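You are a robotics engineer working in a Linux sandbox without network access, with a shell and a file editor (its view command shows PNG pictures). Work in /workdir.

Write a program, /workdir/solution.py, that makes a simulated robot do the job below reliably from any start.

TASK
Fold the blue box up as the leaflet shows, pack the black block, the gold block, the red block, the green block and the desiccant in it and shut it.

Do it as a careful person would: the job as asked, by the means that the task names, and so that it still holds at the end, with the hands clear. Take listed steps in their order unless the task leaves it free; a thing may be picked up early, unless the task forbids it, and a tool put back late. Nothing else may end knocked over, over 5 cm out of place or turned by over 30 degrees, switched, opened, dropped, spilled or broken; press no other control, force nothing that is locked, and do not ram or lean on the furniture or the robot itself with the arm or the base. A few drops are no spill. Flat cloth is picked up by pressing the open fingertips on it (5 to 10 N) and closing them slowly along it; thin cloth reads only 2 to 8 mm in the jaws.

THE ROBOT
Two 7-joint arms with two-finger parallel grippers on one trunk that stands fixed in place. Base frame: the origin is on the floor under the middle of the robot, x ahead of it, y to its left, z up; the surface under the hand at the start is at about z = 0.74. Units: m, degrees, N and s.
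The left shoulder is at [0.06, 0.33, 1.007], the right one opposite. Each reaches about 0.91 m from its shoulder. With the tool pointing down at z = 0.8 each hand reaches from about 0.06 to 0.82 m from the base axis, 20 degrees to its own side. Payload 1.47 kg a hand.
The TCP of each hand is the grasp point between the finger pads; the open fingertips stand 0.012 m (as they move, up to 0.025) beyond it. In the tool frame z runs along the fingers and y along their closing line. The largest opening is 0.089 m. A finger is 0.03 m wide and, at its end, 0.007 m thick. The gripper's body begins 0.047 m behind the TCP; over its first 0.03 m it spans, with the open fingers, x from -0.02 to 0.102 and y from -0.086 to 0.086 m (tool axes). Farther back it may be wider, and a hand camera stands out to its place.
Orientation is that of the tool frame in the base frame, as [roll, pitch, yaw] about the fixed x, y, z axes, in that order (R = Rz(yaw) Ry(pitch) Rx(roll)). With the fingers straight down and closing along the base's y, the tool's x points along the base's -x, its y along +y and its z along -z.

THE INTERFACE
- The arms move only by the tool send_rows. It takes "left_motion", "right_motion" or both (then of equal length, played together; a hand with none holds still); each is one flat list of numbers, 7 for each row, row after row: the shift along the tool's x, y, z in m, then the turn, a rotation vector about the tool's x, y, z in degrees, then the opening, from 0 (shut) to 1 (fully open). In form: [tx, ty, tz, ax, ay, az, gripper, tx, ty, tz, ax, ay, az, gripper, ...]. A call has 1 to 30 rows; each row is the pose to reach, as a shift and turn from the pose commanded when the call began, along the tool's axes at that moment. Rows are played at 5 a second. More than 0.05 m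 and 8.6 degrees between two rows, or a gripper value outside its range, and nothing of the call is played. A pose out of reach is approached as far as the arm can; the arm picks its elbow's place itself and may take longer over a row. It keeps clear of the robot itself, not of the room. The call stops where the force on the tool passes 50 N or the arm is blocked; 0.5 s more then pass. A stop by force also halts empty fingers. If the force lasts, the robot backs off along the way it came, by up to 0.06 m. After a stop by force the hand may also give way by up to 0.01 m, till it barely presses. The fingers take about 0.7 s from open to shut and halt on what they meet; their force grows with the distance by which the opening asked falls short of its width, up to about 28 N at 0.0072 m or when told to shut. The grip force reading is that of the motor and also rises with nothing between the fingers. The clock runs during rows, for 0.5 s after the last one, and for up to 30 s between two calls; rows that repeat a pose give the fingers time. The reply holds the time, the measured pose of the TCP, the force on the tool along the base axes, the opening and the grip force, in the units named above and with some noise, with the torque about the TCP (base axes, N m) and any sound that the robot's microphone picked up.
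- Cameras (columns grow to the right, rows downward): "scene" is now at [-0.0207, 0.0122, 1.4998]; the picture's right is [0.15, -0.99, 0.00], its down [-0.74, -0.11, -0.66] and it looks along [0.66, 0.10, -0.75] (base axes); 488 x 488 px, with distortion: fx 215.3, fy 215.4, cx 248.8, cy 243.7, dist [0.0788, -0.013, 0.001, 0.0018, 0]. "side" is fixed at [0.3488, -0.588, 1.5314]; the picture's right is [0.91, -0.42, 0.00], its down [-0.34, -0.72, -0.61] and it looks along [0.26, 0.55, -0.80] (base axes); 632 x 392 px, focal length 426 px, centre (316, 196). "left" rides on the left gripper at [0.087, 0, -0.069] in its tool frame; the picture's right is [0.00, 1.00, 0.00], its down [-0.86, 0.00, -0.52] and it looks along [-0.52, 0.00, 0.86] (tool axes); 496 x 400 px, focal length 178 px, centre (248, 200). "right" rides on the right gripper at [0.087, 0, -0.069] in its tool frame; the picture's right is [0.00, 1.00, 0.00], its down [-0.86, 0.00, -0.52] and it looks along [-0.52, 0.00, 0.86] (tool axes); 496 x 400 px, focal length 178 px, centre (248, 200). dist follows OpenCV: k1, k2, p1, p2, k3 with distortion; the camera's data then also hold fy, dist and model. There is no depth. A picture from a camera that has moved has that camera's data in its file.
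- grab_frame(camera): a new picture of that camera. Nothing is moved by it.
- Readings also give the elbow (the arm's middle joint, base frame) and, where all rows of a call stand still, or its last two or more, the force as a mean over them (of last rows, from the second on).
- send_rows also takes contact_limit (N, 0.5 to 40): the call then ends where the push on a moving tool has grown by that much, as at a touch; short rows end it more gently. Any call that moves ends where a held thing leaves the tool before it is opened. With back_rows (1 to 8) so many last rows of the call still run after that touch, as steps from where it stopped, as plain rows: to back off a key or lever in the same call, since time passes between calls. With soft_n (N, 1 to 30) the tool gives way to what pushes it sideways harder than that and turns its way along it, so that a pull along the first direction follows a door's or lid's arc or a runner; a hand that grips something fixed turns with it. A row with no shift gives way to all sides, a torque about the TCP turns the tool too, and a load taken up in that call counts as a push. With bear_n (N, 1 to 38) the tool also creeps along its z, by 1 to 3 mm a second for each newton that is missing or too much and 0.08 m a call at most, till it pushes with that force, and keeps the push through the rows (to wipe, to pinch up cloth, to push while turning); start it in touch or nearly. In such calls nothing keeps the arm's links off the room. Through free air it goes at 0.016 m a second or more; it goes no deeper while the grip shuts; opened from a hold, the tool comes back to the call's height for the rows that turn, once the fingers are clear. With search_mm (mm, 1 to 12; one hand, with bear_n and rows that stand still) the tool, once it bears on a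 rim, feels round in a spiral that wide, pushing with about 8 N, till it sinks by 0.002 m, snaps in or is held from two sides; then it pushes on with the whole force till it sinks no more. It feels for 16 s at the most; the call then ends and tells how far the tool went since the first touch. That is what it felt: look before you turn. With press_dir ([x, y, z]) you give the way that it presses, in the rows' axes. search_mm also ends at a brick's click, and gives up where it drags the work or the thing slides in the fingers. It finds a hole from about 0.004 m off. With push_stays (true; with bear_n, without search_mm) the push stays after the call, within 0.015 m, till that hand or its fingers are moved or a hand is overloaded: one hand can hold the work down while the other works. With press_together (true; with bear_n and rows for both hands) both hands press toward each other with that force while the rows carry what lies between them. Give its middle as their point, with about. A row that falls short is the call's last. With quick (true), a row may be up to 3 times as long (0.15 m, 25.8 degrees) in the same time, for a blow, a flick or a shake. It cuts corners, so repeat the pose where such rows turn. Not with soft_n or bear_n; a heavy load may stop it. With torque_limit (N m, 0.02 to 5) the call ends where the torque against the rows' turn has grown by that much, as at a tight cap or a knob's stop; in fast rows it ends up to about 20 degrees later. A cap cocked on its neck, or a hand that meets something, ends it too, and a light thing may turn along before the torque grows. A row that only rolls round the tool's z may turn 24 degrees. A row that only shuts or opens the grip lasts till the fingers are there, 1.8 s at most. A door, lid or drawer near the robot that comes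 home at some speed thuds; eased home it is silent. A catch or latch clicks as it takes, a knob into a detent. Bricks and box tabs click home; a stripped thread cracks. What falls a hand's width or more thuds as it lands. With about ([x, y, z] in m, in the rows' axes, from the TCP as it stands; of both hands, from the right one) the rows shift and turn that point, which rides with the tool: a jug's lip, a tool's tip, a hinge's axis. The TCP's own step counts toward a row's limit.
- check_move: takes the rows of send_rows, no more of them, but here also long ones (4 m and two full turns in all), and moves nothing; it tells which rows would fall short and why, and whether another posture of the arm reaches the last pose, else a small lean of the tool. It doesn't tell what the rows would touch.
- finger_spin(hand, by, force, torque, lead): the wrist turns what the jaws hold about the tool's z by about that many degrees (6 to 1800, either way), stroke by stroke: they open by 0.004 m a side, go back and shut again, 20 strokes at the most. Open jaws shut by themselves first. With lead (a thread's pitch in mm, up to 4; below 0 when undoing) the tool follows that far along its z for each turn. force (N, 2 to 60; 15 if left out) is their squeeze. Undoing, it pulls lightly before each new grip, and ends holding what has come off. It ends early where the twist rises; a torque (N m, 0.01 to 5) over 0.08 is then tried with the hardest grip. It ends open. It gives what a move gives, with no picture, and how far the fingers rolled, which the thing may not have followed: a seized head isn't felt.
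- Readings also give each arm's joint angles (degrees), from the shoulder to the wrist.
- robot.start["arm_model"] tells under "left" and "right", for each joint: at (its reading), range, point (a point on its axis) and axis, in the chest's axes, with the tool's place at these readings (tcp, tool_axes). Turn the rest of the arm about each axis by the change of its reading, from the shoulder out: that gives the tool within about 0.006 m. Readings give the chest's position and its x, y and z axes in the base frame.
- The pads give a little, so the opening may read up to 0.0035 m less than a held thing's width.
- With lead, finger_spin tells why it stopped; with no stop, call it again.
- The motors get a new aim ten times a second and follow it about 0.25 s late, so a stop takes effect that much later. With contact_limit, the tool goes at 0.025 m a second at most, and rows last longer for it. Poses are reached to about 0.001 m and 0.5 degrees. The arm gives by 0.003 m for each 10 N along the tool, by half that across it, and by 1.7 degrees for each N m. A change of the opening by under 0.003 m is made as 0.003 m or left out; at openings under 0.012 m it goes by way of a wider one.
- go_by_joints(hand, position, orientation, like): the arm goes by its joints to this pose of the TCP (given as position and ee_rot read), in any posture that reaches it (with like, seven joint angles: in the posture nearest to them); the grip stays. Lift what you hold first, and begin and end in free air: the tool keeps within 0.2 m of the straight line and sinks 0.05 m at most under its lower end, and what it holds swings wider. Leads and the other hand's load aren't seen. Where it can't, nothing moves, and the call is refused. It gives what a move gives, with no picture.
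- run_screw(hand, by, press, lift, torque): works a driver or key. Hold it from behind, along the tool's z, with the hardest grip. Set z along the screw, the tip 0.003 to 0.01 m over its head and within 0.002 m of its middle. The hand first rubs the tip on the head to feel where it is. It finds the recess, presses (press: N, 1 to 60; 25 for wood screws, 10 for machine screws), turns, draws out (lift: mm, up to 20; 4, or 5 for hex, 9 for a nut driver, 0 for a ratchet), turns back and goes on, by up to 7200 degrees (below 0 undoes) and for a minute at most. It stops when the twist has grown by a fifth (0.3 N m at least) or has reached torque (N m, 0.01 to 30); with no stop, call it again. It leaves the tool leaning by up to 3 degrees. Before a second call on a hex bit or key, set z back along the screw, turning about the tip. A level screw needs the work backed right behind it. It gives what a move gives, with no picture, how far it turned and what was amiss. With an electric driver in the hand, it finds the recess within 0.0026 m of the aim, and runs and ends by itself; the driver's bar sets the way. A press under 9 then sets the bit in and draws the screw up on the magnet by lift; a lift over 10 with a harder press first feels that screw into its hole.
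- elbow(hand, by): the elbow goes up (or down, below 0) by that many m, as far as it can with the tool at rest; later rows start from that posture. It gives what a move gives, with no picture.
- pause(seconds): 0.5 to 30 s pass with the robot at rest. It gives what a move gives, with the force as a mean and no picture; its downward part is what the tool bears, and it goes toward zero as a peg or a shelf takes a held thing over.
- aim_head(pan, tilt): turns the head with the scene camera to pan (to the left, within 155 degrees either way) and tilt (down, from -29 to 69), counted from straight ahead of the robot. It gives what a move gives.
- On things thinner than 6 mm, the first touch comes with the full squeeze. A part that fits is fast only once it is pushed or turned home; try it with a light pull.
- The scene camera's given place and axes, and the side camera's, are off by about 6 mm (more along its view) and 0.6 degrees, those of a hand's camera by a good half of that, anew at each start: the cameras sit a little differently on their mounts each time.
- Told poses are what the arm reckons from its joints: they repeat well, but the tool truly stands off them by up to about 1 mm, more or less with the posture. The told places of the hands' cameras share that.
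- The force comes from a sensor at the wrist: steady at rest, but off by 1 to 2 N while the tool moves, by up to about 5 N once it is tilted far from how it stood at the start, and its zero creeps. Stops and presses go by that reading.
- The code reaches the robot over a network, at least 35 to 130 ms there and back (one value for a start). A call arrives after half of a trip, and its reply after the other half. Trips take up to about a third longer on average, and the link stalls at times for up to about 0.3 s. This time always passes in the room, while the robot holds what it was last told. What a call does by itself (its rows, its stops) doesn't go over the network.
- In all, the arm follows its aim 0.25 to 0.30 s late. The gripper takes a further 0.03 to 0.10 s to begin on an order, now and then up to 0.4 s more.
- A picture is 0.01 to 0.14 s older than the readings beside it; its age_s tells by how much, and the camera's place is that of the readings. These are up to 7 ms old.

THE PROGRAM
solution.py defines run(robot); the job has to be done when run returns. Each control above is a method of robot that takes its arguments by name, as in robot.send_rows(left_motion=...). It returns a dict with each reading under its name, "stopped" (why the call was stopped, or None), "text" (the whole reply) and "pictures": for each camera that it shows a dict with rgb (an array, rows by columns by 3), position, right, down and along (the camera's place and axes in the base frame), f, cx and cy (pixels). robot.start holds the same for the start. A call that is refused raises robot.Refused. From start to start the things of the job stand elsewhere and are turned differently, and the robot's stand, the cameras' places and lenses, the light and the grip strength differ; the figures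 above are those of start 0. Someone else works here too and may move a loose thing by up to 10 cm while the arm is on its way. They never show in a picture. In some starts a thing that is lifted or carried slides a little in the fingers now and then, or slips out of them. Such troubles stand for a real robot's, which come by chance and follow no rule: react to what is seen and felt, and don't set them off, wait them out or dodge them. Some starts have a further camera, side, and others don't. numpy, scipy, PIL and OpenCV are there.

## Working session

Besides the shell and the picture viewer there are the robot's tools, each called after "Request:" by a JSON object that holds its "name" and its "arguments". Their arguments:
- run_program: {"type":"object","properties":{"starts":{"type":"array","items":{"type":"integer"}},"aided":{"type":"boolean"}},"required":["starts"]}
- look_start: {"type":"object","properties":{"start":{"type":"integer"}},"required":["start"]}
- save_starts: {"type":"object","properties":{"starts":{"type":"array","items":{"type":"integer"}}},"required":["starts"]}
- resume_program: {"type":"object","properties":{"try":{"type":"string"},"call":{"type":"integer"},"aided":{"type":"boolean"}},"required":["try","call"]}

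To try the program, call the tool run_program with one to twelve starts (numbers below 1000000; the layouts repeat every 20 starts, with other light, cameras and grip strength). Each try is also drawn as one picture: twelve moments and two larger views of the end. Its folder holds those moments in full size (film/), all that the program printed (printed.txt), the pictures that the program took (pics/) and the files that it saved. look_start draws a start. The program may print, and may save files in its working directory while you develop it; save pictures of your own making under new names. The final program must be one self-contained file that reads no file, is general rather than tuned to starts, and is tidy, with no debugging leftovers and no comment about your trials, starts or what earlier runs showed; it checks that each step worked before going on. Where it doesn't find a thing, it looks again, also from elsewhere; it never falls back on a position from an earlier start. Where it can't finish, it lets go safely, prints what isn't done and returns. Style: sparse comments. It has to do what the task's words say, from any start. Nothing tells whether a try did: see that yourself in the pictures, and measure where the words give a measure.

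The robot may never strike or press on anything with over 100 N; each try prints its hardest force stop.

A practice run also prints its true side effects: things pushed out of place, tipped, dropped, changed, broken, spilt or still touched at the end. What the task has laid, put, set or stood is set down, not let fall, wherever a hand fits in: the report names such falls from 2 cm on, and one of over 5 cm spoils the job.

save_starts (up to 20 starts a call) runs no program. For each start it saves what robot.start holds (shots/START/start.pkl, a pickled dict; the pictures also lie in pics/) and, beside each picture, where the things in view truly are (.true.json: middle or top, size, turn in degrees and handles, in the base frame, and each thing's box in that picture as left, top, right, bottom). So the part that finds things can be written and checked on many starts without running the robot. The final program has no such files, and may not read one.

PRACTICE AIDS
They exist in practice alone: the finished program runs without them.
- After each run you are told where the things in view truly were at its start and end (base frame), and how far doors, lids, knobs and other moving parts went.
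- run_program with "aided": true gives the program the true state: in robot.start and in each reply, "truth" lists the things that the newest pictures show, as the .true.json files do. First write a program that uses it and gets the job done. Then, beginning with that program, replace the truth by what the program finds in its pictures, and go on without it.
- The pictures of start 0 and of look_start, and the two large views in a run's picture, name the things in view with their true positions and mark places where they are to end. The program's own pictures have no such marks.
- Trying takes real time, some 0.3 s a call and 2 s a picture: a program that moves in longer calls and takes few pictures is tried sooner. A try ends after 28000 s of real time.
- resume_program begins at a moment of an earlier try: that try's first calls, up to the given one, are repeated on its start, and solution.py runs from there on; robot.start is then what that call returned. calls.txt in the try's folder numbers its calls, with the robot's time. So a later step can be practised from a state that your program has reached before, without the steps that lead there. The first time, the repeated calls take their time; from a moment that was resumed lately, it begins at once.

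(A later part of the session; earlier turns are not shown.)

Request:
{"name": "run_program", "arguments": {"starts": [220461,508803,71425,349136,866207,130968,795350,26731,413594,687018,954082,372149], "aided": false}}

```text
start 220461: the program ran to its end; ended at 878 s after 568 calls; force stops 0; side effects: none; picture: runs/068_start220461/film.png
truly, at the start (base frame, m): blue box middle [0.372, 0.157, 0.741], turned 178.0 degrees; black block middle [0.628, 0.39, 0.758], turned -79.0 degrees; blue box inside top [0.372, 0.156, 0.743], turned 178.0 degrees; gold block middle [0.587, 0.058, 0.758], turned -169.0 degrees; red block middle [0.538, 0.341, 0.758], turned -128.0 degrees; green block middle [0.584, -0.02, 0.758], turned -177.0 degrees; desiccant middle [0.578, -0.097, 0.754], turned -42.0 degrees; blue box left lid wing middle [0.46, -0.066, 0.741], turned to 0.0 degrees (shut 90.0, open 0.0); blue box lid middle [0.365, -0.06, 0.741], turned to 0.0 degrees (shut 90.0, open 0.0); blue box inner wall middle [0.378, 0.324, 0.741], turned to 0.0 degrees (shut 90.0, open 0.0); blue box lid flap middle [0.361, -0.161, 0.741], turned to 0.0 degrees (shut 90.0, open 0.0); blue box wall top middle [0.377, 0.296, 0.741], turned to -0.0 degrees (shut 90.0, open 0.0); blue box left front ear middle [0.482, 0.266, 0.741], turned to -0.0 degrees (shut 90.0, open 0.0); blue box left back ear middle [0.474, 0.043, 0.741], turned to 0.0 degrees (shut 90.0, open 0.0); folded orange shirt middle [0.426, 0.638, 0.769], turned -89.0 degrees; blue box front wall middle [0.376, 0.269, 0.741], turned to -0.0 degrees (shut 90.0, open 0.0)
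truly, at the end (base frame, m): blue box middle [0.394, 0.098, 0.741], turned -180.0 degrees; black block middle [0.435, 0.129, 0.761], turned -90.0 degrees; blue box inside top [0.394, 0.097, 0.743], turned -180.0 degrees; gold block middle [0.434, 0.059, 0.761], turned -180.0 degrees; red block middle [0.386, 0.128, 0.761], turned -90.0 degrees; green block middle [0.391, 0.059, 0.761], turned 90.0 degrees; desiccant middle [0.346, 0.095, 0.757], turned -43.0 degrees; blue box wall top middle [0.394, 0.182, 0.79], turned to 93.3 degrees (shut 90.0, open 0.0); blue box front wall middle [0.394, 0.185, 0.766], turned to 89.4 degrees (shut 90.0, open 0.0); blue box inner wall middle [0.394, 0.178, 0.766], turned to 85.9 degrees (shut 90.0, open 0.0); blue box lid flap middle [0.394, 0.175, 0.766], turned to 89.5 degrees (shut 90.0, open 0.0); blue box right front ear middle [0.341, 0.181, 0.766], turned to 89.6 degrees (shut 90.0, open 0.0); blue box left front ear middle [0.446, 0.182, 0.766], turned to 89.6 degrees (shut 90.0, open 0.0); blue box lid middle [0.394, 0.094, 0.788], turned to 90.9 degrees (shut 90.0, open 0.0); blue box back wall middle [0.395, 0.012, 0.766], turned to 90.6 degrees (shut 90.0, open 0.0); blue box right back ear middle [0.341, 0.017, 0.766], turned to 94.0 degrees (shut 90.0, open 0.0)
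truly, parts that move: blue box left lid wing turns from 90 (shut) to 0 (open) degrees: 0 at the start, -0.1 to 95.9 on the way, 87.8 at the end; blue box lid turns from 90 (shut) to 0 (open) degrees: 0 at the start, -0.3 to 90.9 on the way, 90.9 at the end; blue box inner wall turns from 90 (shut) to 0 (open) degrees: 0 at the start, -9.1 to 108.2 on the way, 85.9 at the end; blue box lid flap turns from 90 (shut) to 0 (open) degrees: 0 at the start, -5.1 to 151 on the way, 89.5 at the end; blue box wall top turns from 90 (shut) to 0 (open) degrees: -0 at the start, -0 to 97.6 on the way, 93.3 at the end; blue box left front ear turns from 90 (shut) to 0 (open) degrees: -0 at the start, -51.2 to 142.9 on the way, 89.6 at the end; blue box left back ear turns from 90 (shut) to 0 (open) degrees: 0 at the start, -51.1 to 162.4 on the way, 92.2 at the end; blue box front wall turns from 90 (shut) to 0 (open) degrees: -0 at the start, -0.1 to 90.6 on the way, 89.4 at the end
The box is folded, packed and shut.

start 508803: the program ran to its end; ended at 973 s after 592 calls; force stops 0; side effects: none; picture: runs/068_start508803/film.png
truly, at the start (base frame, m): blue box middle [0.41, 0.049, 0.741], turned 157.0 degrees; black block middle [0.599, 0.31, 0.758], turned -54.0 degrees; blue box inside top [0.41, 0.047, 0.743], turned 157.0 degrees; gold block middle [0.586, 0.229, 0.758], turned 139.0 degrees; red block middle [0.638, -0.222, 0.758], turned 139.0 degrees; green block middle [0.593, -0.06, 0.758], turned -89.0 degrees; desiccant middle [0.583, 0.004, 0.754], turned -74.0 degrees; blue box wall top middle [0.465, 0.177, 0.741], turned to -0.0 degrees (shut 90.0, open 0.0); blue box front wall middle [0.454, 0.151, 0.741], turned to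 -0.0 degrees (shut 90.0, open 0.0); blue box inner wall middle [0.476, 0.202, 0.741], turned to 0.0 degrees (shut 90.0, open 0.0); blue box right front ear middle [0.357, 0.194, 0.741], turned to -0.0 degrees (shut 90.0, open 0.0); blue box right side middle [0.313, 0.09, 0.741], turned to 0.0 degrees (shut 90.0, open 0.0); blue box left front ear middle [0.552, 0.11, 0.741], turned to -0.0 degrees (shut 90.0, open 0.0); blue box lid middle [0.325, -0.151, 0.741], turned to 0.0 degrees (shut 90.0, open 0.0); blue box back wall middle [0.367, -0.054, 0.741], turned to -0.0 degrees (shut 90.0, open 0.0); blue box left lid wing middle [0.412, -0.192, 0.741], turned to 0.0 degrees (shut 90.0, open 0.0)
truly, at the end (base frame, m): blue box middle [0.399, 0.066, 0.741], turned -178.0 degrees; black block middle [0.439, 0.097, 0.761], turned -89.0 degrees; blue box inside top [0.399, 0.065, 0.743], turned -178.0 degrees; gold block middle [0.442, 0.029, 0.761], turned -179.0 degrees; red block middle [0.394, 0.096, 0.761], turned 91.0 degrees; green block middle [0.396, 0.027, 0.761], turned -179.0 degrees; desiccant middle [0.348, 0.06, 0.757], turned -74.0 degrees; blue box wall top middle [0.397, 0.15, 0.791], turned to 89.5 degrees (shut 90.0, open 0.0); blue box front wall middle [0.397, 0.153, 0.766], turned to 89.4 degrees (shut 90.0, open 0.0); blue box inner wall middle [0.397, 0.146, 0.766], turned to 89.6 degrees (shut 90.0, open 0.0); blue box lid flap middle [0.397, 0.143, 0.767], turned to 89.7 degrees (shut 90.0, open 0.0); blue box right front ear middle [0.344, 0.148, 0.766], turned to 89.6 degrees (shut 90.0, open 0.0); blue box left front ear middle [0.449, 0.151, 0.766], turned to 89.6 degrees (shut 90.0, open 0.0); blue box lid middle [0.399, 0.062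, 0.789], turned to 90.6 degrees (shut 90.0, open 0.0); blue box back wall middle [0.401, -0.02, 0.766], turned to 90.6 degrees (shut 90.0, open 0.0); blue box right back ear middle [0.347, -0.017, 0.766], turned to 93.6 degrees (shut 90.0, open 0.0)
truly, parts that move: blue box wall top turns from 90 (shut) to 0 (open) degrees: -0 at the start, -0 to 97 on the way, 89.5 at the end; blue box front wall turns from 90 (shut) to 0 (open) degrees: -0 at the start, -0.1 to 90.7 on the way, 89.4 at the end; blue box inner wall turns from 90 (shut) to 0 (open) degrees: 0 at the start, -10.7 to 108.3 on the way, 89.6 at the end; blue box right front ear turns from 90 (shut) to 0 (open) degrees: -0 at the start, -27.9 to 142.3 on the way, 89.6 at the end; blue box right side turns from 90 (shut) to 0 (open) degrees: 0 at the start, 0 to 146.6 on the way, 89.2 at the end; blue box left front ear turns from 90 (shut) to 0 (open) degrees: -0 at the start, -47.6 to 139.1 on the way, 89.6 at the end; blue box lid turns from 90 (shut) to 0 (open) degrees: 0 at the start, -0.3 to 90.6 on the way, 90.6 at the end; blue box back wall turns from 90 (shut) to 0 (open) degrees: -0 at the start, -0.1 to 90.6 on the way, 90.6 at the end
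raising the back wall: the lid isn't in the fingers
The box is folded, packed and shut.

start 71425: the program ran to its end; ended at 863 s after 549 calls; force stops 0; side effects: none; picture: runs/068_start71425/film.png
truly, at the start (base frame, m): blue box middle [0.476, 0.2, 0.741], turned 166.0 degrees; black block middle [0.64, 0.052, 0.758], turned 158.0 degrees; blue box inside top [0.476, 0.199, 0.743], turned 166.0 degrees; gold block middle [0.628, 0.136, 0.758], turned -95.0 degrees; red block middle [0.659, 0.326, 0.758], turned 67.0 degrees; green block middle [0.644, -0.015, 0.758], turned -90.0 degrees; desiccant middle [0.615, -0.115, 0.754], turned 23.0 degrees; blue box lid flap middle [0.401, -0.11, 0.741], turned to 0.0 degrees (shut 90.0, open 0.0); blue box left lid wing middle [0.518, -0.037, 0.741], turned to 0.0 degrees (shut 90.0, open 0.0); blue box lid middle [0.425, -0.011, 0.741], turned to 0.0 degrees (shut 90.0, open 0.0); blue box right front ear middle [0.399, 0.334, 0.741], turned to -0.0 degrees (shut 90.0, open 0.0); blue box front wall middle [0.502, 0.308, 0.741], turned to -0.0 degrees (shut 90.0, open 0.0); blue box wall top middle [0.509, 0.336, 0.741], turned to -0.0 degrees (shut 90.0, open 0.0); blue box inner wall middle [0.515, 0.362, 0.741], turned to 0.0 degrees (shut 90.0, open 0.0); blue box right side middle [0.373, 0.225, 0.741], turned to 0.0 degrees (shut 90.0, open 0.0); blue box left back ear middle [0.553, 0.068, 0.741], turned to 0.0 degrees (shut 90.0, open 0.0)
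truly, at the end (base frame, m): blue box middle [0.424, 0.149, 0.741], turned 180.0 degrees; black block middle [0.466, 0.18, 0.761], turned 90.0 degrees; blue box inside top [0.424, 0.148, 0.743], turned 180.0 degrees; gold block middle [0.466, 0.109, 0.761], turned -90.0 degrees; red block middle [0.42, 0.179, 0.761], turned 91.0 degrees; green block middle [0.421, 0.109, 0.761], turned 180.0 degrees; desiccant middle [0.376, 0.145, 0.757], turned 23.0 degrees; blue box wall top middle [0.425, 0.233, 0.79], turned to 93.7 degrees (shut 90.0, open 0.0); blue box front wall middle [0.425, 0.236, 0.766], turned to 89.4 degrees (shut 90.0, open 0.0); blue box inner wall middle [0.425, 0.229, 0.766], turned to 85.5 degrees (shut 90.0, open 0.0); blue box lid flap middle [0.425, 0.226, 0.765], turned to 88.9 degrees (shut 90.0, open 0.0); blue box left front ear middle [0.477, 0.233, 0.766], turned to 89.6 degrees (shut 90.0, open 0.0); blue box right front ear middle [0.372, 0.233, 0.766], turned to 89.6 degrees (shut 90.0, open 0.0); blue box lid middle [0.424, 0.145, 0.788], turned to 91.4 degrees (shut 90.0, open 0.0); blue box back wall middle [0.424, 0.063, 0.766], turned to 90.5 degrees (shut 90.0, open 0.0); blue box left back ear middle [0.478, 0.067, 0.766], turned to 91.1 degrees (shut 90.0, open 0.0)
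truly, parts that move: blue box lid flap turns from 90 (shut) to 0 (open) degrees: 0 at the start, -5.6 to 153.1 on the way, 88.9 at the end; blue box left lid wing turns from 90 (shut) to 0 (open) degrees: 0 at the start, -0.2 to 95.6 on the way, 87.8 at the end; blue box lid turns from 90 (shut) to 0 (open) degrees: 0 at the start, -0.2 to 91.4 on the way, 91.4 at the end; blue box right front ear turns from 90 (shut) to 0 (open) degrees: -0 at the start, -27.9 to 139.1 on the way, 89.6 at the end; blue box front wall turns from 90 (shut) to 0 (open) degrees: -0 at the start, -0.1 to 90.7 on the way, 89.4 at the end; blue box wall top turns from 90 (shut) to 0 (open) degrees: -0 at the start, -0 to 98.2 on the way, 93.7 at the end; blue box inner wall turns from 90 (shut) to 0 (open) degrees: 0 at the start, -10.7 to 109.1 on the way, 85.5 at the end; blue box right side turns from 90 (shut) to 0 (open) degrees: 0 at the start, -0.1 to 146.2 on the way, 89.6 at the end
The box is folded, packed and shut.

start 349136: the program ran to its end; ended at 883 s after 555 calls; force stops 0; side effects: none; picture: runs/068_start349136/film.png
truly, at the start (base frame, m): blue box middle [0.417, 0.09, 0.741], turned 170.0 degrees; black block middle [0.786, 0.304, 0.758], turned -126.0 degrees; blue box inside top [0.417, 0.089, 0.743], turned 170.0 degrees; gold block middle [0.619, 0.245, 0.758], turned 72.0 degrees; red block middle [0.644, 0.173, 0.758], turned 107.0 degrees; green block middle [0.628, -0.026, 0.758], turned -62.0 degrees; desiccant middle [0.558, -0.171, 0.754], turned -13.0 degrees; blue box left lid wing middle [0.472, -0.144, 0.741], turned to 0.0 degrees (shut 90.0, open 0.0); blue box left back ear middle [0.502, -0.037, 0.741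], turned to 0.0 degrees (shut 90.0, open 0.0); blue box lid middle [0.378, -0.123, 0.741], turned to 0.0 degrees (shut 90.0, open 0.0); blue box back wall middle [0.397, -0.019, 0.741], turned to -0.0 degrees (shut 90.0, open 0.0); blue box inner wall middle [0.447, 0.254, 0.741], turned to 0.0 degrees (shut 90.0, open 0.0); blue box wall top middle [0.442, 0.227, 0.741], turned to -0.0 degrees (shut 90.0, open 0.0); blue box front wall middle [0.437, 0.2, 0.741], turned to -0.0 degrees (shut 90.0, open 0.0); blue box lid flap middle [0.36, -0.223, 0.741], turned to 0.0 degrees (shut 90.0, open 0.0); blue box right lid wing middle [0.283, -0.109, 0.741], turned to 0.0 degrees (shut 90.0, open 0.0)
truly, at the end (base frame, m): blue box middle [0.411, 0.134, 0.741], turned -180.0 degrees; blue box inside top [0.411, 0.132, 0.743], turned -180.0 degrees; gold block middle [0.451, 0.096, 0.761], turned 90.0 degrees; red block middle [0.404, 0.163, 0.761], turned 90.0 degrees; green block middle [0.408, 0.095, 0.761], turned -180.0 degrees; desiccant middle [0.363, 0.13, 0.757], turned -11.0 degrees; blue box wall top middle [0.411, 0.217, 0.791], turned to 89.1 degrees (shut 90.0, open 0.0); blue box front wall middle [0.411, 0.221, 0.766], turned to 89.4 degrees (shut 90.0, open 0.0); blue box lid flap middle [0.411, 0.21, 0.768], turned to 90.1 degrees (shut 90.0, open 0.0); blue box inner wall middle [0.411, 0.213, 0.766], turned to 90.1 degrees (shut 90.0, open 0.0); blue box right front ear middle [0.358, 0.217, 0.766], turned to 89.6 degrees (shut 90.0, open 0.0); blue box left front ear middle [0.463, 0.217, 0.766], turned to 89.6 degrees (shut 90.0, open 0.0); blue box lid middle [0.411, 0.129, 0.789], turned to 90.3 degrees (shut 90.0, open 0.0); blue box back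 wall middle [0.412, 0.047, 0.766], turned to 90.6 degrees (shut 90.0, open 0.0); blue box right back ear middle [0.357, 0.052, 0.766], turned to 93.1 degrees (shut 90.0, open 0.0); blue box left back ear middle [0.466, 0.052, 0.766], turned to 93.4 degrees (shut 90.0, open 0.0)
truly, parts that move: blue box left lid wing turns from 90 (shut) to 0 (open) degrees: 0 at the start, -0.3 to 95.4 on the way, 87.8 at the end; blue box left back ear turns from 90 (shut) to 0 (open) degrees: 0 at the start, -50.5 to 163.9 on the way, 93.4 at the end; blue box lid turns from 90 (shut) to 0 (open) degrees: 0 at the start, -0.3 to 90.3 on the way, 90.3 at the end; blue box back wall turns from 90 (shut) to 0 (open) degrees: -0 at the start, -0.1 to 90.6 on the way, 90.6 at the end; blue box inner wall turns from 90 (shut) to 0 (open) degrees: 0 at the start, -10.7 to 108.5 on the way, 90.1 at the end; blue box wall top turns from 90 (shut) to 0 (open) degrees: -0 at the start, -0 to 96.7 on the way, 89.1 at the end; blue box front wall turns from 90 (shut) to 0 (open) degrees: -0 at the start, -0.1 to 90.7 on the way, 89.4 at the end; blue box lid flap turns from 90 (shut) to 0 (open) degrees: 0 at the start, -5.4 to 150 on the way, 90.1 at the end
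The box is folded, packed and shut.

start 866207: the program ran to its end; ended at 868 s after 567 calls; force stops 0; side effects: none; picture: runs/068_start866207/film.png
truly, at the start (base frame, m): blue box middle [0.43, -0.003, 0.741], turned 159.0 degrees; black block middle [0.58, 0.226, 0.758], turned -164.0 degrees; blue box inside top [0.43, -0.005, 0.743], turned 159.0 degrees; gold block middle [0.632, 0.047, 0.758], turned -86.0 degrees; red block middle [0.635, 0.152, 0.758], turned 140.0 degrees; green block middle [0.645, -0.073, 0.758], turned -29.0 degrees; desiccant middle [0.599, -0.242, 0.754], turned 32.0 degrees; blue box inner wall middle [0.489, 0.153, 0.741], turned to 0.0 degrees (shut 90.0, open 0.0); blue box wall top middle [0.479, 0.127, 0.741], turned to -0.0 degrees (shut 90.0, open 0.0); blue box left back ear middle [0.491, -0.144, 0.741], turned to 0.0 degrees (shut 90.0, open 0.0); blue box right front ear middle [0.37, 0.14, 0.741], turned to -0.0 degrees (shut 90.0, open 0.0); blue box back wall middle [0.391, -0.107, 0.741], turned to -0.0 degrees (shut 90.0, open 0.0); blue box front wall middle [0.469, 0.101, 0.741], turned to -0.0 degrees (shut 90.0, open 0.0); blue box left lid wing middle [0.443, -0.243, 0.741], turned to 0.0 degrees (shut 90.0, open 0.0); blue box lid middle [0.354, -0.206, 0.741], turned to 0.0 degrees (shut 90.0, open 0.0); blue box left side middle [0.53, -0.04, 0.741], turned to 0.0 degrees (shut 90.0, open 0.0)
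truly, at the end (base frame, m): blue box middle [0.427, 0.006, 0.741], turned -180.0 degrees; black block middle [0.469, 0.036, 0.761], turned -180.0 degrees; blue box inside top [0.427, 0.005, 0.743], turned -180.0 degrees; gold block middle [0.47, -0.032, 0.761], turned -89.0 degrees; red block middle [0.422, 0.037, 0.761], turned -179.0 degrees; green block middle [0.424, -0.032, 0.761], turned 91.0 degrees; desiccant middle [0.378, 0.003, 0.757], turned 32.0 degrees; blue box wall top middle [0.426, 0.09, 0.79], turned to 91.5 degrees (shut 90.0, open 0.0); blue box front wall middle [0.426, 0.093, 0.766], turned to 89.4 degrees (shut 90.0, open 0.0); blue box inner wall middle [0.426, 0.086, 0.766], turned to 87.6 degrees (shut 90.0, open 0.0); blue box lid flap middle [0.427, 0.083, 0.766], turned to 89.5 degrees (shut 90.0, open 0.0); blue box right front ear middle [0.374, 0.09, 0.766], turned to 89.6 degrees (shut 90.0, open 0.0); blue box left front ear middle [0.479, 0.09, 0.766], turned to 89.6 degrees (shut 90.0, open 0.0); blue box lid middle [0.427, 0.002, 0.788], turned to 90.8 degrees (shut 90.0, open 0.0); blue box back wall middle [0.427, -0.08, 0.766], turned to 90.6 degrees (shut 90.0, open 0.0); blue box left back ear middle [0.481, -0.075, 0.766], turned to 93.1 degrees (shut 90.0, open 0.0)
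truly, parts that move: blue box inner wall turns from 90 (shut) to 0 (open) degrees: 0 at the start, -10.1 to 108.2 on the way, 87.6 at the end; blue box wall top turns from 90 (shut) to 0 (open) degrees: -0 at the start, -0 to 97 on the way, 91.5 at the end; blue box left back ear turns from 90 (shut) to 0 (open) degrees: 0 at the start, -48.5 to 163.6 on the way, 93.1 at the end; blue box right front ear turns from 90 (shut) to 0 (open) degrees: -0 at the start, -27.9 to 144 on the way, 89.6 at the end; blue box back wall turns from 90 (shut) to 0 (open) degrees: -0 at the start, -0.1 to 90.6 on the way, 90.6 at the end; blue box front wall turns from 90 (shut) to 0 (open) degrees: -0 at the start, -0.1 to 90.7 on the way, 89.4 at the end; blue box left lid wing turns from 90 (shut) to 0 (open) degrees: 0 at the start, -0.4 to 95.6 on the way, 87.8 at the end; blue box lid turns from 90 (shut) to 0 (open) degrees: 0 at the start, -0.2 to 90.8 on the way, 90.8 at the end
The box is folded, packed and shut.

start 130968: the program ran to its end; ended at 887 s after 553 calls; force stops 0; side effects: none; picture: runs/068_start130968/film.png
truly, at the start (base frame, m): blue box middle [0.415, 0.079, 0.741], turned 176.0 degrees; black block middle [0.72, 0.316, 0.758], turned -64.0 degrees; blue box inside top [0.415, 0.077, 0.743], turned 176.0 degrees; gold block middle [0.627, 0.192, 0.758], turned -97.0 degrees; red block middle [0.629, -0.073, 0.758], turned -167.0 degrees; green block middle [0.634, 0.086, 0.758], turned 10.0 degrees; desiccant middle [0.578, -0.148, 0.754], turned 82.0 degrees; blue box lid middle [0.398, -0.138, 0.741], turned to 0.0 degrees (shut 90.0, open 0.0); blue box left lid wing middle [0.494, -0.149, 0.741], turned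 to 0.0 degrees (shut 90.0, open 0.0); blue box inner wall middle [0.428, 0.245, 0.741], turned to 0.0 degrees (shut 90.0, open 0.0); blue box back wall middle [0.407, -0.032, 0.741], turned to -0.0 degrees (shut 90.0, open 0.0); blue box wall top middle [0.426, 0.217, 0.741], turned to -0.0 degrees (shut 90.0, open 0.0); blue box left back ear middle [0.512, -0.04, 0.741], turned to 0.0 degrees (shut 90.0, open 0.0); blue box front wall middle [0.424, 0.19, 0.741], turned to -0.0 degrees (shut 90.0, open 0.0); blue box lid flap middle [0.391, -0.239, 0.741], turned to 0.0 degrees (shut 90.0, open 0.0); blue box right lid wing middle [0.302, -0.134, 0.741], turned to 0.0 degrees (shut 90.0, open 0.0)
truly, at the end (base frame, m): blue box middle [0.422, 0.08, 0.741], turned 175.0 degrees; black block middle [0.466, 0.105, 0.761], turned -5.0 degrees; blue box inside top [0.422, 0.078, 0.743], turned 175.0 degrees; gold block middle [0.461, 0.037, 0.761], turned -95.0 degrees; red block middle [0.42, 0.11, 0.761], turned 175.0 degrees; green block middle [0.416, 0.041, 0.761], turned 85.0 degrees; desiccant middle [0.373, 0.081, 0.757], turned 82.0 degrees; blue box wall top middle [0.429, 0.163, 0.79], turned to 90.6 degrees (shut 90.0, open 0.0); blue box front wall middle [0.43, 0.166, 0.766], turned to 89.4 degrees (shut 90.0, open 0.0); blue box inner wall middle [0.429, 0.159, 0.766], turned to 88.6 degrees (shut 90.0, open 0.0); blue box lid flap middle [0.429, 0.156, 0.767], turned to 89.7 degrees (shut 90.0, open 0.0); blue box left front ear middle [0.482, 0.158, 0.766], turned to 89.6 degrees (shut 90.0, open 0.0); blue box right front ear middle [0.377, 0.167, 0.766], turned to 89.6 degrees (shut 90.0, open 0.0); blue box lid middle [0.422, 0.075, 0.789],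 turned to 90.6 degrees (shut 90.0, open 0.0); blue box back wall middle [0.415, -0.006, 0.766], turned to 90.5 degrees (shut 90.0, open 0.0); blue box left back ear middle [0.469, -0.007, 0.766], turned to 92.3 degrees (shut 90.0, open 0.0)
truly, parts that move: blue box lid turns from 90 (shut) to 0 (open) degrees: 0 at the start, -0.3 to 90.6 on the way, 90.6 at the end; blue box left lid wing turns from 90 (shut) to 0 (open) degrees: 0 at the start, 0 to 92.8 on the way, 87.8 at the end; blue box inner wall turns from 90 (shut) to 0 (open) degrees: 0 at the start, -10.4 to 108.3 on the way, 88.6 at the end; blue box back wall turns from 90 (shut) to 0 (open) degrees: -0 at the start, -0 to 90.6 on the way, 90.5 at the end; blue box wall top turns from 90 (shut) to 0 (open) degrees: -0 at the start, -0 to 97.6 on the way, 90.6 at the end; blue box left back ear turns from 90 (shut) to 0 (open) degrees: 0 at the start, -42.9 to 166.5 on the way, 92.3 at the end; blue box front wall turns from 90 (shut) to 0 (open) degrees: -0 at the start, -0.1 to 90.6 on the way, 89.4 at the end; blue box lid flap turns from 90 (shut) to 0 (open) degrees: 0 at the start, -5.2 to 150.2 on the way, 89.7 at the end
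The box is folded, packed and shut.

start 795350: the program ran to its end; ended at 908 s after 568 calls; force stops 0; side effects: none; picture: runs/068_start795350/film.png
truly, at the start (base frame, m): blue box middle [0.46, 0.015, 0.741], turned 169.0 degrees; black block middle [0.695, 0.24, 0.758], turned -84.0 degrees; blue box inside top [0.46, 0.013, 0.743], turned 169.0 degrees; gold block middle [0.617, 0.202, 0.758], turned 144.0 degrees; red block middle [0.639, -0.275, 0.758], turned 136.0 degrees; green block middle [0.642, -0.09, 0.758], turned -64.0 degrees; desiccant middle [0.627, 0.078, 0.754], turned 75.0 degrees; blue box right front ear middle [0.378, 0.145, 0.741], turned to -0.0 degrees (shut 90.0, open 0.0); blue box inner wall middle [0.492, 0.178, 0.741], turned to 0.0 degrees (shut 90.0, open 0.0); blue box back wall middle [0.439, -0.095, 0.741], turned to -0.0 degrees (shut 90.0, open 0.0); blue box wall top middle [0.487, 0.151, 0.741], turned to -0.0 degrees (shut 90.0, open 0.0); blue box left back ear middle [0.544, -0.114, 0.741], turned to 0.0 degrees (shut 90.0, open 0.0); blue box front wall middle [0.481, 0.124, 0.741], turned to -0.0 degrees (shut 90.0, open 0.0); blue box lid middle [0.419, -0.199, 0.741], turned to 0.0 degrees (shut 90.0, open 0.0); blue box left lid wing middle [0.513, -0.22, 0.741], turned to 0.0 degrees (shut 90.0, open 0.0); blue box right back ear middle [0.335, -0.074, 0.741], turned to 0.0 degrees (shut 90.0, open 0.0)
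truly, at the end (base frame, m): blue box middle [0.452, 0.015, 0.741], turned -179.0 degrees; black block middle [0.491, 0.048, 0.761], turned -89.0 degrees; blue box inside top [0.452, 0.013, 0.743], turned -179.0 degrees; gold block middle [0.494, -0.02, 0.761], turned -178.0 degrees; red block middle [0.445, 0.048, 0.761], turned 91.0 degrees; green block middle [0.448, -0.022, 0.761], turned -179.0 degrees; desiccant middle [0.402, 0.011, 0.757], turned 75.0 degrees; blue box wall top middle [0.45, 0.098, 0.791], turned to 90.0 degrees (shut 90.0, open 0.0); blue box lid flap middle [0.45, 0.091, 0.769], turned to 90.4 degrees (shut 90.0, open 0.0); blue box front wall middle [0.45, 0.102, 0.766], turned to 89.4 degrees (shut 90.0, open 0.0); blue box inner wall middle [0.45, 0.095, 0.766], turned to 89.2 degrees (shut 90.0, open 0.0); blue box right front ear middle [0.398, 0.097, 0.766], turned to 89.6 degrees (shut 90.0, open 0.0); blue box left front ear middle [0.503, 0.099, 0.766], turned to 89.6 degrees (shut 90.0, open 0.0); blue box lid middle [0.452, 0.01, 0.79], turned to 90.0 degrees (shut 90.0, open 0.0); blue box back wall middle [0.453, -0.072, 0.766], turned to 90.6 degrees (shut 90.0, open 0.0); blue box right back ear middle [0.398, -0.067, 0.766], turned to 93.9 degrees (shut 90.0, open 0.0)
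truly, parts that move: blue box right front ear turns from 90 (shut) to 0 (open) degrees: -0 at the start, -27.9 to 140.8 on the way, 89.6 at the end; blue box inner wall turns from 90 (shut) to 0 (open) degrees: 0 at the start, -10.4 to 108.8 on the way, 89.2 at the end; blue box back wall turns from 90 (shut) to 0 (open) degrees: -0 at the start, -0 to 90.6 on the way, 90.6 at the end; blue box wall top turns from 90 (shut) to 0 (open) degrees: -0 at the start, -0 to 97 on the way, 90 at the end; blue box left back ear turns from 90 (shut) to 0 (open) degrees: 0 at the start, -60.8 to 163.4 on the way, 93.3 at the end; blue box front wall turns from 90 (shut) to 0 (open) degrees: -0 at the start, -0.1 to 90.8 on the way, 89.4 at the end; blue box lid turns from 90 (shut) to 0 (open) degrees: 0 at the start, -0.2 to 90 on the way, 90 at the end; blue box left lid wing turns from 90 (shut) to 0 (open) degrees: 0 at the start, 0 to 94.6 on the way, 87.8 at the end
The box is folded, packed and shut.

start 26731: the program ran to its end; ended at 893 s after 562 calls; force stops 0; side effects: none; picture: runs/068_start26731/film.png
truly, at the start (base frame, m): blue box middle [0.411, -0.061, 0.741], turned 156.0 degrees; black block middle [0.625, 0.131, 0.758], turned -76.0 degrees; blue box inside top [0.41, -0.063, 0.743], turned 156.0 degrees; gold block middle [0.636, 0.009, 0.758], turned -76.0 degrees; red block middle [0.627, -0.303, 0.758], turned -100.0 degrees; green block middle [0.637, -0.115, 0.758], turned -69.0 degrees; desiccant middle [0.596, -0.231, 0.754], turned -67.0 degrees; blue box left lid wing middle [0.41, -0.302, 0.741], turned to 0.0 degrees (shut 90.0, open 0.0); blue box left back ear middle [0.463, -0.205, 0.741], turned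 to 0.0 degrees (shut 90.0, open 0.0); blue box lid middle [0.324, -0.26, 0.741], turned to -0.0 degrees (shut 90.0, open 0.0); blue box right front ear middle [0.359, 0.084, 0.741], turned to -0.0 degrees (shut 90.0, open 0.0); blue box back wall middle [0.366, -0.163, 0.741], turned to -0.0 degrees (shut 90.0, open 0.0); blue box lid flap middle [0.283, -0.353, 0.741], turned to 0.0 degrees (shut 90.0, open 0.0); blue box left side middle [0.508, -0.104, 0.741], turned to -0.0 degrees (shut 90.0, open 0.0); green air plug middle [0.527, -0.546, 0.747], turned 90.0 degrees; blue box wall top middle [0.466, 0.066, 0.741], turned to -0.0 degrees (shut 90.0, open 0.0)
truly, at the end (base frame, m): blue box middle [0.416, -0.066, 0.741], turned 179.0 degrees; black block middle [0.46, -0.037, 0.761], turned -91.0 degrees; blue box inside top [0.416, -0.068, 0.743], turned 179.0 degrees; gold block middle [0.457, -0.105, 0.761], turned -92.0 degrees; red block middle [0.411, -0.035, 0.761], turned -91.0 degrees; green block middle [0.414, -0.104, 0.761], turned -1.0 degrees; desiccant middle [0.368, -0.068, 0.757], turned -67.0 degrees; blue box wall top middle [0.418, 0.017, 0.79], turned to 91.5 degrees (shut 90.0, open 0.0); blue box front wall middle [0.418, 0.021, 0.766], turned to 89.4 degrees (shut 90.0, open 0.0); blue box lid flap middle [0.418, 0.01, 0.768], turned to 90.0 degrees (shut 90.0, open 0.0); blue box inner wall middle [0.418, 0.013, 0.766], turned to 87.6 degrees (shut 90.0, open 0.0); blue box right front ear middle [0.366, 0.019, 0.766], turned to 89.6 degrees (shut 90.0, open 0.0); blue box left front ear middle [0.471, 0.016, 0.766], turned to 89.6 degrees (shut 90.0, open 0.0); blue box lid middle [0.416, -0.071, 0.789], turned to 90.3 degrees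 (shut 90.0, open 0.0); blue box back wall middle [0.414, -0.153, 0.766], turned to 90.6 degrees (shut 90.0, open 0.0); blue box left back ear middle [0.468, -0.149, 0.766], turned to 93.3 degrees (shut 90.0, open 0.0)
truly, parts that move: blue box left lid wing turns from 90 (shut) to 0 (open) degrees: 0 at the start, 0 to 94.4 on the way, 87.8 at the end; blue box left back ear turns from 90 (shut) to 0 (open) degrees: 0 at the start, -53.9 to 163.5 on the way, 93.3 at the end; blue box lid turns from 90 (shut) to 0 (open) degrees: -0 at the start, -0.2 to 90.3 on the way, 90.3 at the end; blue box right front ear turns from 90 (shut) to 0 (open) degrees: -0 at the start, -25.3 to 145.9 on the way, 89.6 at the end; blue box back wall turns from 90 (shut) to 0 (open) degrees: -0 at the start, -0 to 90.6 on the way, 90.6 at the end; blue box lid flap turns from 90 (shut) to 0 (open) degrees: 0 at the start, -6 to 150.7 on the way, 90 at the end; blue box left side turns from 90 (shut) to 0 (open) degrees: -0 at the start, -0 to 153.6 on the way, 89.8 at the end; blue box wall top turns from 90 (shut) to 0 (open) degrees: -0 at the start, -0 to 97 on the way, 91.5 at the end
The box is folded, packed and shut.

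start 413594: the program ran to its end; ended at 909 s after 569 calls; force stops 0; side effects: none; picture: runs/068_start413594/film.png
truly, at the start (base frame, m): blue box middle [0.507, 0.053, 0.741], turned 166.0 degrees; black block middle [0.773, 0.323, 0.758], turned -58.0 degrees; blue box inside top [0.507, 0.051, 0.743], turned 166.0 degrees; gold block middle [0.696, 0.1, 0.758], turned -85.0 degrees; red block middle [0.708, 0.022, 0.758], turned 89.0 degrees; green block middle [0.708, -0.212, 0.758], turned -100.0 degrees; desiccant middle [0.668, -0.082, 0.754], turned 163.0 degrees; blue box lid middle [0.453, -0.157, 0.741], turned to 0.0 degrees (shut 90.0, open 0.0); blue box right lid wing middle [0.359, -0.137, 0.741], turned to 0.0 degrees (shut 90.0, open 0.0); blue box back wall middle [0.479, -0.055, 0.741], turned to -0.0 degrees (shut 90.0, open 0.0); blue box left lid wing middle [0.545, -0.184, 0.741], turned to 0.0 degrees (shut 90.0, open 0.0); blue box lid flap middle [0.428, -0.256, 0.741], turned to 0.0 degrees (shut 90.0, open 0.0); blue box right back ear middle [0.377, -0.028, 0.741], turned to 0.0 degrees (shut 90.0, open 0.0); blue box left back ear middle [0.582, -0.08, 0.741], turned to 0.0 degrees (shut 90.0, open 0.0); blue box right front ear middle [0.432, 0.188, 0.741], turned to -0.0 degrees (shut 90.0, open 0.0); blue box right side middle [0.404, 0.079, 0.741], turned to 0.0 degrees (shut 90.0, open 0.0)
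truly, at the end (base frame, m): blue box middle [0.479, 0.063, 0.741], turned -179.0 degrees; black block middle [0.52, 0.094, 0.761], turned -178.0 degrees; blue box inside top [0.479, 0.061, 0.743], turned -179.0 degrees; gold block middle [0.522, 0.025, 0.761], turned -88.0 degrees; red block middle [0.475, 0.094, 0.761], turned 92.0 degrees; blue box wall top middle [0.477, 0.147, 0.79], turned to 93.4 degrees (shut 90.0, open 0.0); blue box front wall middle [0.477, 0.15, 0.766], turned to 89.4 degrees (shut 90.0, open 0.0); blue box inner wall middle [0.477, 0.143, 0.766], turned to 85.7 degrees (shut 90.0, open 0.0); blue box lid flap middle [0.477, 0.14, 0.765], turned to 89.1 degrees (shut 90.0, open 0.0); blue box left front ear middle [0.53, 0.148, 0.766], turned to 89.6 degrees (shut 90.0, open 0.0); blue box right front ear middle [0.425, 0.145, 0.766], turned to 89.6 degrees (shut 90.0, open 0.0); blue box back wall middle [0.481, -0.023, 0.766], turned to 90.6 degrees (shut 90.0, open 0.0); blue box lid middle [0.479, 0.059, 0.788], turned to 91.2 degrees (shut 90.0, open 0.0); blue box left back ear middle [0.535, -0.017, 0.766], turned to 93.1 degrees (shut 90.0, open 0.0); blue box right back ear middle [0.427, -0.02, 0.766], turned to 93.0 degrees (shut 90.0, open 0.0); blue box left lid wing middle [0.557, 0.063, 0.769], turned to 87.8 degrees (shut 90.0, open 0.0)
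truly, parts that move: blue box lid turns from 90 (shut) to 0 (open) degrees: 0 at the start, -0.3 to 91.2 on the way, 91.2 at the end; blue box right lid wing turns from 90 (shut) to 0 (open) degrees: 0 at the start, -0.1 to 96 on the way, 87.8 at the end; blue box back wall turns from 90 (shut) to 0 (open) degrees: -0 at the start, -0.1 to 90.6 on the way, 90.6 at the end; blue box left lid wing turns from 90 (shut) to 0 (open) degrees: 0 at the start, -0.3 to 97 on the way, 87.8 at the end; blue box lid flap turns from 90 (shut) to 0 (open) degrees: 0 at the start, -6 to 151.4 on the way, 89.1 at the end; blue box right back ear turns from 90 (shut) to 0 (open) degrees: 0 at the start, -41.3 to 163.5 on the way, 93 at the end; blue box left back ear turns from 90 (shut) to 0 (open) degrees: 0 at the start, -51.8 to 163.4 on the way, 93.1 at the end; blue box right front ear turns from 90 (shut) to 0 (open) degrees: -0 at the start, -41.4 to 139.4 on the way, 89.6 at the end
raising the back wall: the lid isn't in the fingers
The box is folded, packed and shut.

start 687018: the program ran to its end; ended at 842 s after 546 calls; force stops 0; side effects: none; picture: runs/068_start687018/film.png
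truly, at the start (base frame, m): blue box middle [0.497, -0.004, 0.741], turned -168.0 degrees; black block middle [0.67, 0.124, 0.758], turned 103.0 degrees; blue box inside top [0.498, -0.006, 0.743], turned -168.0 degrees; gold block middle [0.695, 0.024, 0.758], turned -127.0 degrees; red block middle [0.7, -0.067, 0.758], turned -77.0 degrees; green block middle [0.693, -0.258, 0.758], turned -107.0 degrees; desiccant middle [0.703, -0.139, 0.754], turned 49.0 degrees; blue box front wall middle [0.474, 0.104, 0.741], turned to -0.0 degrees (shut 90.0, open 0.0); blue box wall top middle [0.469, 0.132, 0.741], turned to -0.0 degrees (shut 90.0, open 0.0); blue box inner wall middle [0.463, 0.159, 0.741], turned to 0.0 degrees (shut 90.0, open 0.0); blue box right front ear middle [0.37, 0.084, 0.741], turned to -0.0 degrees (shut 90.0, open 0.0); blue box left front ear middle [0.578, 0.127, 0.741], turned to -0.0 degrees (shut 90.0, open 0.0); blue box right side middle [0.393, -0.026, 0.741], turned to 0.0 degrees (shut 90.0, open 0.0); blue box right back ear middle [0.416, -0.135, 0.741], turned to 0.0 degrees (shut 90.0, open 0.0); blue box left side middle [0.601, 0.017, 0.741], turned to 0.0 degrees (shut 90.0, open 0.0); blue box right lid wing middle [0.448, -0.24, 0.741], turned to 0.0 degrees (shut 90.0, open 0.0)
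truly, at the end (base frame, m): blue box middle [0.482, -0.005, 0.741], turned -179.0 degrees; black block middle [0.522, 0.026, 0.761], turned 91.0 degrees; blue box inside top [0.482, -0.006, 0.743], turned -179.0 degrees; gold block middle [0.525, -0.041, 0.761], turned -89.0 degrees; red block middle [0.475, 0.026, 0.761], turned -89.0 degrees; green block middle [0.477, -0.044, 0.761], turned -89.0 degrees; desiccant middle [0.432, -0.009, 0.757], turned 9.0 degrees; blue box wall top middle [0.481, 0.079, 0.79], turned to 92.9 degrees (shut 90.0, open 0.0); blue box front wall middle [0.481, 0.082, 0.766], turned to 89.4 degrees (shut 90.0, open 0.0); blue box inner wall middle [0.481, 0.075, 0.766], turned to 86.3 degrees (shut 90.0, open 0.0); blue box lid flap middle [0.481, 0.072, 0.767], turned to 89.6 degrees (shut 90.0, open 0.0); blue box left front ear middle [0.533, 0.079, 0.766], turned to 89.6 degrees (shut 90.0, open 0.0); blue box lid middle [0.482, -0.009, 0.789], turned to 90.7 degrees (shut 90.0, open 0.0); blue box back wall middle [0.483, -0.091, 0.766], turned to 90.6 degrees (shut 90.0, open 0.0); blue box left back ear middle [0.537, -0.085, 0.766], turned to 93.9 degrees (shut 90.0, open 0.0); blue box right back ear middle [0.428, -0.087, 0.766], turned to 92.5 degrees (shut 90.0, open 0.0)
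truly, parts that move: blue box front wall turns from 90 (shut) to 0 (open) degrees: -0 at the start, -0.1 to 90.8 on the way, 89.4 at the end; blue box wall top turns from 90 (shut) to 0 (open) degrees: -0 at the start, -0 to 97.3 on the way, 92.9 at the end; blue box inner wall turns from 90 (shut) to 0 (open) degrees: 0 at the start, -10.2 to 108.9 on the way, 86.3 at the end; blue box right front ear turns from 90 (shut) to 0 (open) degrees: -0 at the start, -37.9 to 144.1 on the way, 89.6 at the end; blue box left front ear turns from 90 (shut) to 0 (open) degrees: -0 at the start, -59.8 to 133.1 on the way, 89.6 at the end; blue box right side turns from 90 (shut) to 0 (open) degrees: 0 at the start, -0.1 to 149.2 on the way, 89.7 at the end; blue box right back ear turns from 90 (shut) to 0 (open) degrees: 0 at the start, -37.8 to 162 on the way, 92.5 at the end; blue box left side turns from 90 (shut) to 0 (open) degrees: 0 at the start, 0 to 155.3 on the way, 90 at the end
The box is folded, packed and shut.

start 954082: the program ran to its end; ended at 842 s after 543 calls; force stops 0; side effects: none; picture: runs/068_start954082/film.png
truly, at the start (base frame, m): blue box middle [0.479, -0.141, 0.741], turned 179.0 degrees; black block middle [0.626, 0.098, 0.758], turned 106.0 degrees; blue box inside top [0.479, -0.143, 0.743], turned 179.0 degrees; gold block middle [0.653, 0.012, 0.758], turned 106.0 degrees; red block middle [0.689, -0.064, 0.758], turned -86.0 degrees; green block middle [0.659, -0.206, 0.758], turned -115.0 degrees; desiccant middle [0.738, -0.33, 0.754], turned 6.0 degrees; blue box inner wall middle [0.482, 0.025, 0.741], turned to 0.0 degrees (shut 90.0, open 0.0); blue box wall top middle [0.482, -0.002, 0.741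], turned to -0.0 degrees (shut 90.0, open 0.0); blue box front wall middle [0.481, -0.03, 0.741], turned to -0.0 degrees (shut 90.0, open 0.0); blue box right front ear middle [0.375, -0.027, 0.741], turned to -0.0 degrees (shut 90.0, open 0.0); blue box right back ear middle [0.371, -0.25, 0.741], turned to 0.0 degrees (shut 90.0, open 0.0); blue box left front ear middle [0.587, -0.031, 0.741], turned to -0.0 degrees (shut 90.0, open 0.0); blue box back wall middle [0.477, -0.252, 0.741], turned to -0.0 degrees (shut 90.0, open 0.0); blue box right side middle [0.373, -0.139, 0.741], turned to 0.0 degrees (shut 90.0, open 0.0); blue box right lid wing middle [0.379, -0.36, 0.741], turned to 0.0 degrees (shut 90.0, open 0.0)
truly, at the end (base frame, m): blue box middle [0.488, -0.151, 0.741], turned 179.0 degrees; black block middle [0.53, -0.122, 0.761], turned 88.0 degrees; blue box inside top [0.488, -0.153, 0.743], turned 179.0 degrees; gold block middle [0.529, -0.19, 0.761], turned 89.0 degrees; red block middle [0.483, -0.12, 0.761], turned -91.0 degrees; green block middle [0.482, -0.188, 0.761], turned 178.0 degrees; desiccant middle [0.437, -0.153, 0.757], turned 7.0 degrees; blue box wall top middle [0.49, -0.068, 0.791], turned to 90.3 degrees (shut 90.0, open 0.0); blue box front wall middle [0.49, -0.064, 0.766], turned to 89.4 degrees (shut 90.0, open 0.0); blue box inner wall middle [0.49, -0.071, 0.766], turned to 88.9 degrees (shut 90.0, open 0.0); blue box lid flap middle [0.49, -0.075, 0.767], turned to 89.6 degrees (shut 90.0, open 0.0); blue box right front ear middle [0.438, -0.066, 0.766], turned to 89.6 degrees (shut 90.0, open 0.0); blue box left front ear middle [0.542, -0.069, 0.766], turned to 89.6 degrees (shut 90.0, open 0.0); blue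 box lid middle [0.488, -0.155, 0.789], turned to 90.7 degrees (shut 90.0, open 0.0); blue box back wall middle [0.486, -0.237, 0.766], turned to 90.6 degrees (shut 90.0, open 0.0); blue box right back ear middle [0.432, -0.231, 0.766], turned to 93.1 degrees (shut 90.0, open 0.0)
truly, parts that move: blue box inner wall turns from 90 (shut) to 0 (open) degrees: 0 at the start, -11.4 to 108.8 on the way, 88.9 at the end; blue box wall top turns from 90 (shut) to 0 (open) degrees: -0 at the start, -0 to 97.3 on the way, 90.3 at the end; blue box front wall turns from 90 (shut) to 0 (open) degrees: -0 at the start, -0.1 to 90.7 on the way, 89.4 at the end; blue box right front ear turns from 90 (shut) to 0 (open) degrees: -0 at the start, -27.9 to 144.2 on the way, 89.6 at the end; blue box right back ear turns from 90 (shut) to 0 (open) degrees: 0 at the start, -27.9 to 163.5 on the way, 93.1 at the end; blue box left front ear turns from 90 (shut) to 0 (open) degrees: -0 at the start, -68.5 to 133.9 on the way, 89.6 at the end; blue box back wall turns from 90 (shut) to 0 (open) degrees: -0 at the start, -0 to 90.6 on the way, 90.6 at the end; blue box right side turns from 90 (shut) to 0 (open) degrees: 0 at the start, 0 to 146.3 on the way, 89.2 at the end
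The box is folded, packed and shut.

start 372149: the program ran to its end; ended at 825 s after 542 calls; force stops 0; side effects: none; picture: runs/068_start372149/film.png
truly, at the start (base frame, m): blue box middle [0.576, 0.147, 0.741], turned 170.0 degrees; black block middle [0.795, 0.248, 0.758], turned -159.0 degrees; blue box inside top [0.576, 0.145, 0.743], turned 170.0 degrees; gold block middle [0.733, 0.114, 0.758], turned 26.0 degrees; red block middle [0.762, -0.262, 0.758], turned -7.0 degrees; green block middle [0.721, 0.015, 0.758], turned 81.0 degrees; desiccant middle [0.741, -0.127, 0.754], turned 80.0 degrees; blue box right side middle [0.472, 0.166, 0.741], turned to 0.0 degrees (shut 90.0, open 0.0); blue box right front ear middle [0.492, 0.276, 0.741], turned to -0.0 degrees (shut 90.0, open 0.0); blue box front wall middle [0.596, 0.256, 0.741], turned to -0.0 degrees (shut 90.0, open 0.0); blue box right back ear middle [0.453, 0.057, 0.741], turned to 0.0 degrees (shut 90.0, open 0.0); blue box wall top middle [0.601, 0.284, 0.741], turned to -0.0 degrees (shut 90.0, open 0.0); blue box inner wall middle [0.606, 0.311, 0.741], turned to -0.0 degrees (shut 90.0, open 0.0); blue box back wall middle [0.557, 0.037, 0.741], turned to -0.0 degrees (shut 90.0, open 0.0); blue box lid flap middle [0.52, -0.167, 0.742], turned to -0.0 degrees (shut 90.0, open 0.0); blue box right lid wing middle [0.443, -0.053, 0.741], turned to 0.0 degrees (shut 90.0, open 0.0)
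truly, at the end (base frame, m): blue box middle [0.501, 0.026, 0.741], turned -180.0 degrees; black block middle [0.543, 0.055, 0.761], turned -180.0 degrees; blue box inside top [0.501, 0.024, 0.743], turned -180.0 degrees; gold block middle [0.543, -0.013, 0.761], turned 0.0 degrees; red block middle [0.499, 0.056, 0.761], turned 0.0 degrees; green block middle [0.496, -0.013, 0.761], turned 90.0 degrees; desiccant middle [0.453, 0.022, 0.757], turned 81.0 degrees; blue box wall top middle [0.5, 0.109, 0.79], turned to 92.4 degrees (shut 90.0, open 0.0); blue box front wall middle [0.5, 0.113, 0.766], turned to 89.4 degrees (shut 90.0, open 0.0); blue box inner wall middle [0.5, 0.105, 0.766], turned to 86.8 degrees (shut 90.0, open 0.0); blue box lid flap middle [0.5, 0.102, 0.766], turned to 89.4 degrees (shut 90.0, open 0.0); blue box left front ear middle [0.553, 0.11, 0.766], turned to 89.6 degrees (shut 90.0, open 0.0); blue box right front ear middle [0.448, 0.109, 0.766], turned to 89.6 degrees (shut 90.0, open 0.0); blue box lid middle [0.501, 0.021, 0.788], turned to 90.9 degrees (shut 90.0, open 0.0); blue box back wall middle [0.502, -0.061, 0.766], turned to 90.6 degrees (shut 90.0, open 0.0); blue box right back ear middle [0.447, -0.056, 0.766], turned to 93.8 degrees (shut 90.0, open 0.0)
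truly, parts that move: blue box right side turns from 90 (shut) to 0 (open) degrees: 0 at the start, -0.1 to 146.6 on the way, 89.5 at the end; blue box right front ear turns from 90 (shut) to 0 (open) degrees: -0 at the start, -27.9 to 140.6 on the way, 89.6 at the end; blue box front wall turns from 90 (shut) to 0 (open) degrees: -0 at the start, -0.1 to 90.6 on the way, 89.4 at the end; blue box right back ear turns from 90 (shut) to 0 (open) degrees: 0 at the start, -27.9 to 164.7 on the way, 93.8 at the end; blue box wall top turns from 90 (shut) to 0 (open) degrees: -0 at the start, -0 to 97.5 on the way, 92.4 at the end; blue box inner wall turns from 90 (shut) to 0 (open) degrees: -0 at the start, -10.1 to 109.2 on the way, 86.8 at the end; blue box back wall turns from 90 (shut) to 0 (open) degrees: -0 at the start, -0 to 90.6 on the way, 90.6 at the end; blue box lid flap turns from 90 (shut) to 0 (open) degrees: -0 at the start, -4.2 to 151.7 on the way, 89.4 at the end
The box is folded, packed and shut.
```

```bash
cd /workdir; ls runs/068_start349136 runs/068_start349136/film; ls runs/068_start349136/pics | tail -30; tail -70 runs/068_start349136/calls.txt | cut -c1-160 | head -40
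```

```text
runs/068_start349136:
calls.txt
film
film.png
pics
printed.txt
solution.py

runs/068_start349136/film:
00_0s.png
01_40s.png
02_76s.png
03_105s.png
04_150s.png
05_210s.png
06_295s.png
07_410s.png
08_567s.png
09_665s.png
10_779s.png
11_883s.png
537_right.json
537_right.png
541_right.json
541_right.png
543_right.json
543_right.png
550_left.json
550_left.png
551_right.json
551_right.png
560_left.json
560_left.png
561_right.json
561_right.png
569_left.json
569_left.png
570_right.json
570_right.png
582_left.json
582_left.png
583_right.json
583_right.png
588_left.json
588_left.png
589_right.json
589_right.png
608_left.json
608_left.png
609_right.json
609_right.png
486 765.8 s grab_frame
487 768.3 s send_rows
488 770.9 s send_rows
489 772.2 s send_rows
490 772.2 s grab_frame
491 773.5 s send_rows
492 773.6 s grab_frame
493 774.7 s send_rows
494 776.5 s send_rows
495 778.6 s send_rows
496 784.0 s send_rows
497 786.1 s send_rows
498 786.1 s grab_frame
499 786.2 s grab_frame
500 789.5 s send_rows
501 790.5 s send_rows
502 791.6 s send_rows
503 792.6 s send_rows
504 794.3 s send_rows
505 795.3 s send_rows
506 796.4 s send_rows
507 799.0 s send_rows
508 799.1 s grab_frame
509 799.2 s grab_frame
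510 800.3 s send_rows
511 802.1 s send_rows
512 803.4 s go_by_joints
513 806.1 s send_rows
514 807.8 s go_by_joints
515 813.3 s send_rows
516 814.9 s send_rows
517 815.0 s grab_frame
518 815.1 s grab_frame
519 817.2 s send_rows
520 820.4 s send_rows
521 824.3 s send_rows
522 827.7 s send_rows
523 830.0 s send_rows
524 832.2 s send_rows
525 833.6 s send_rows
```

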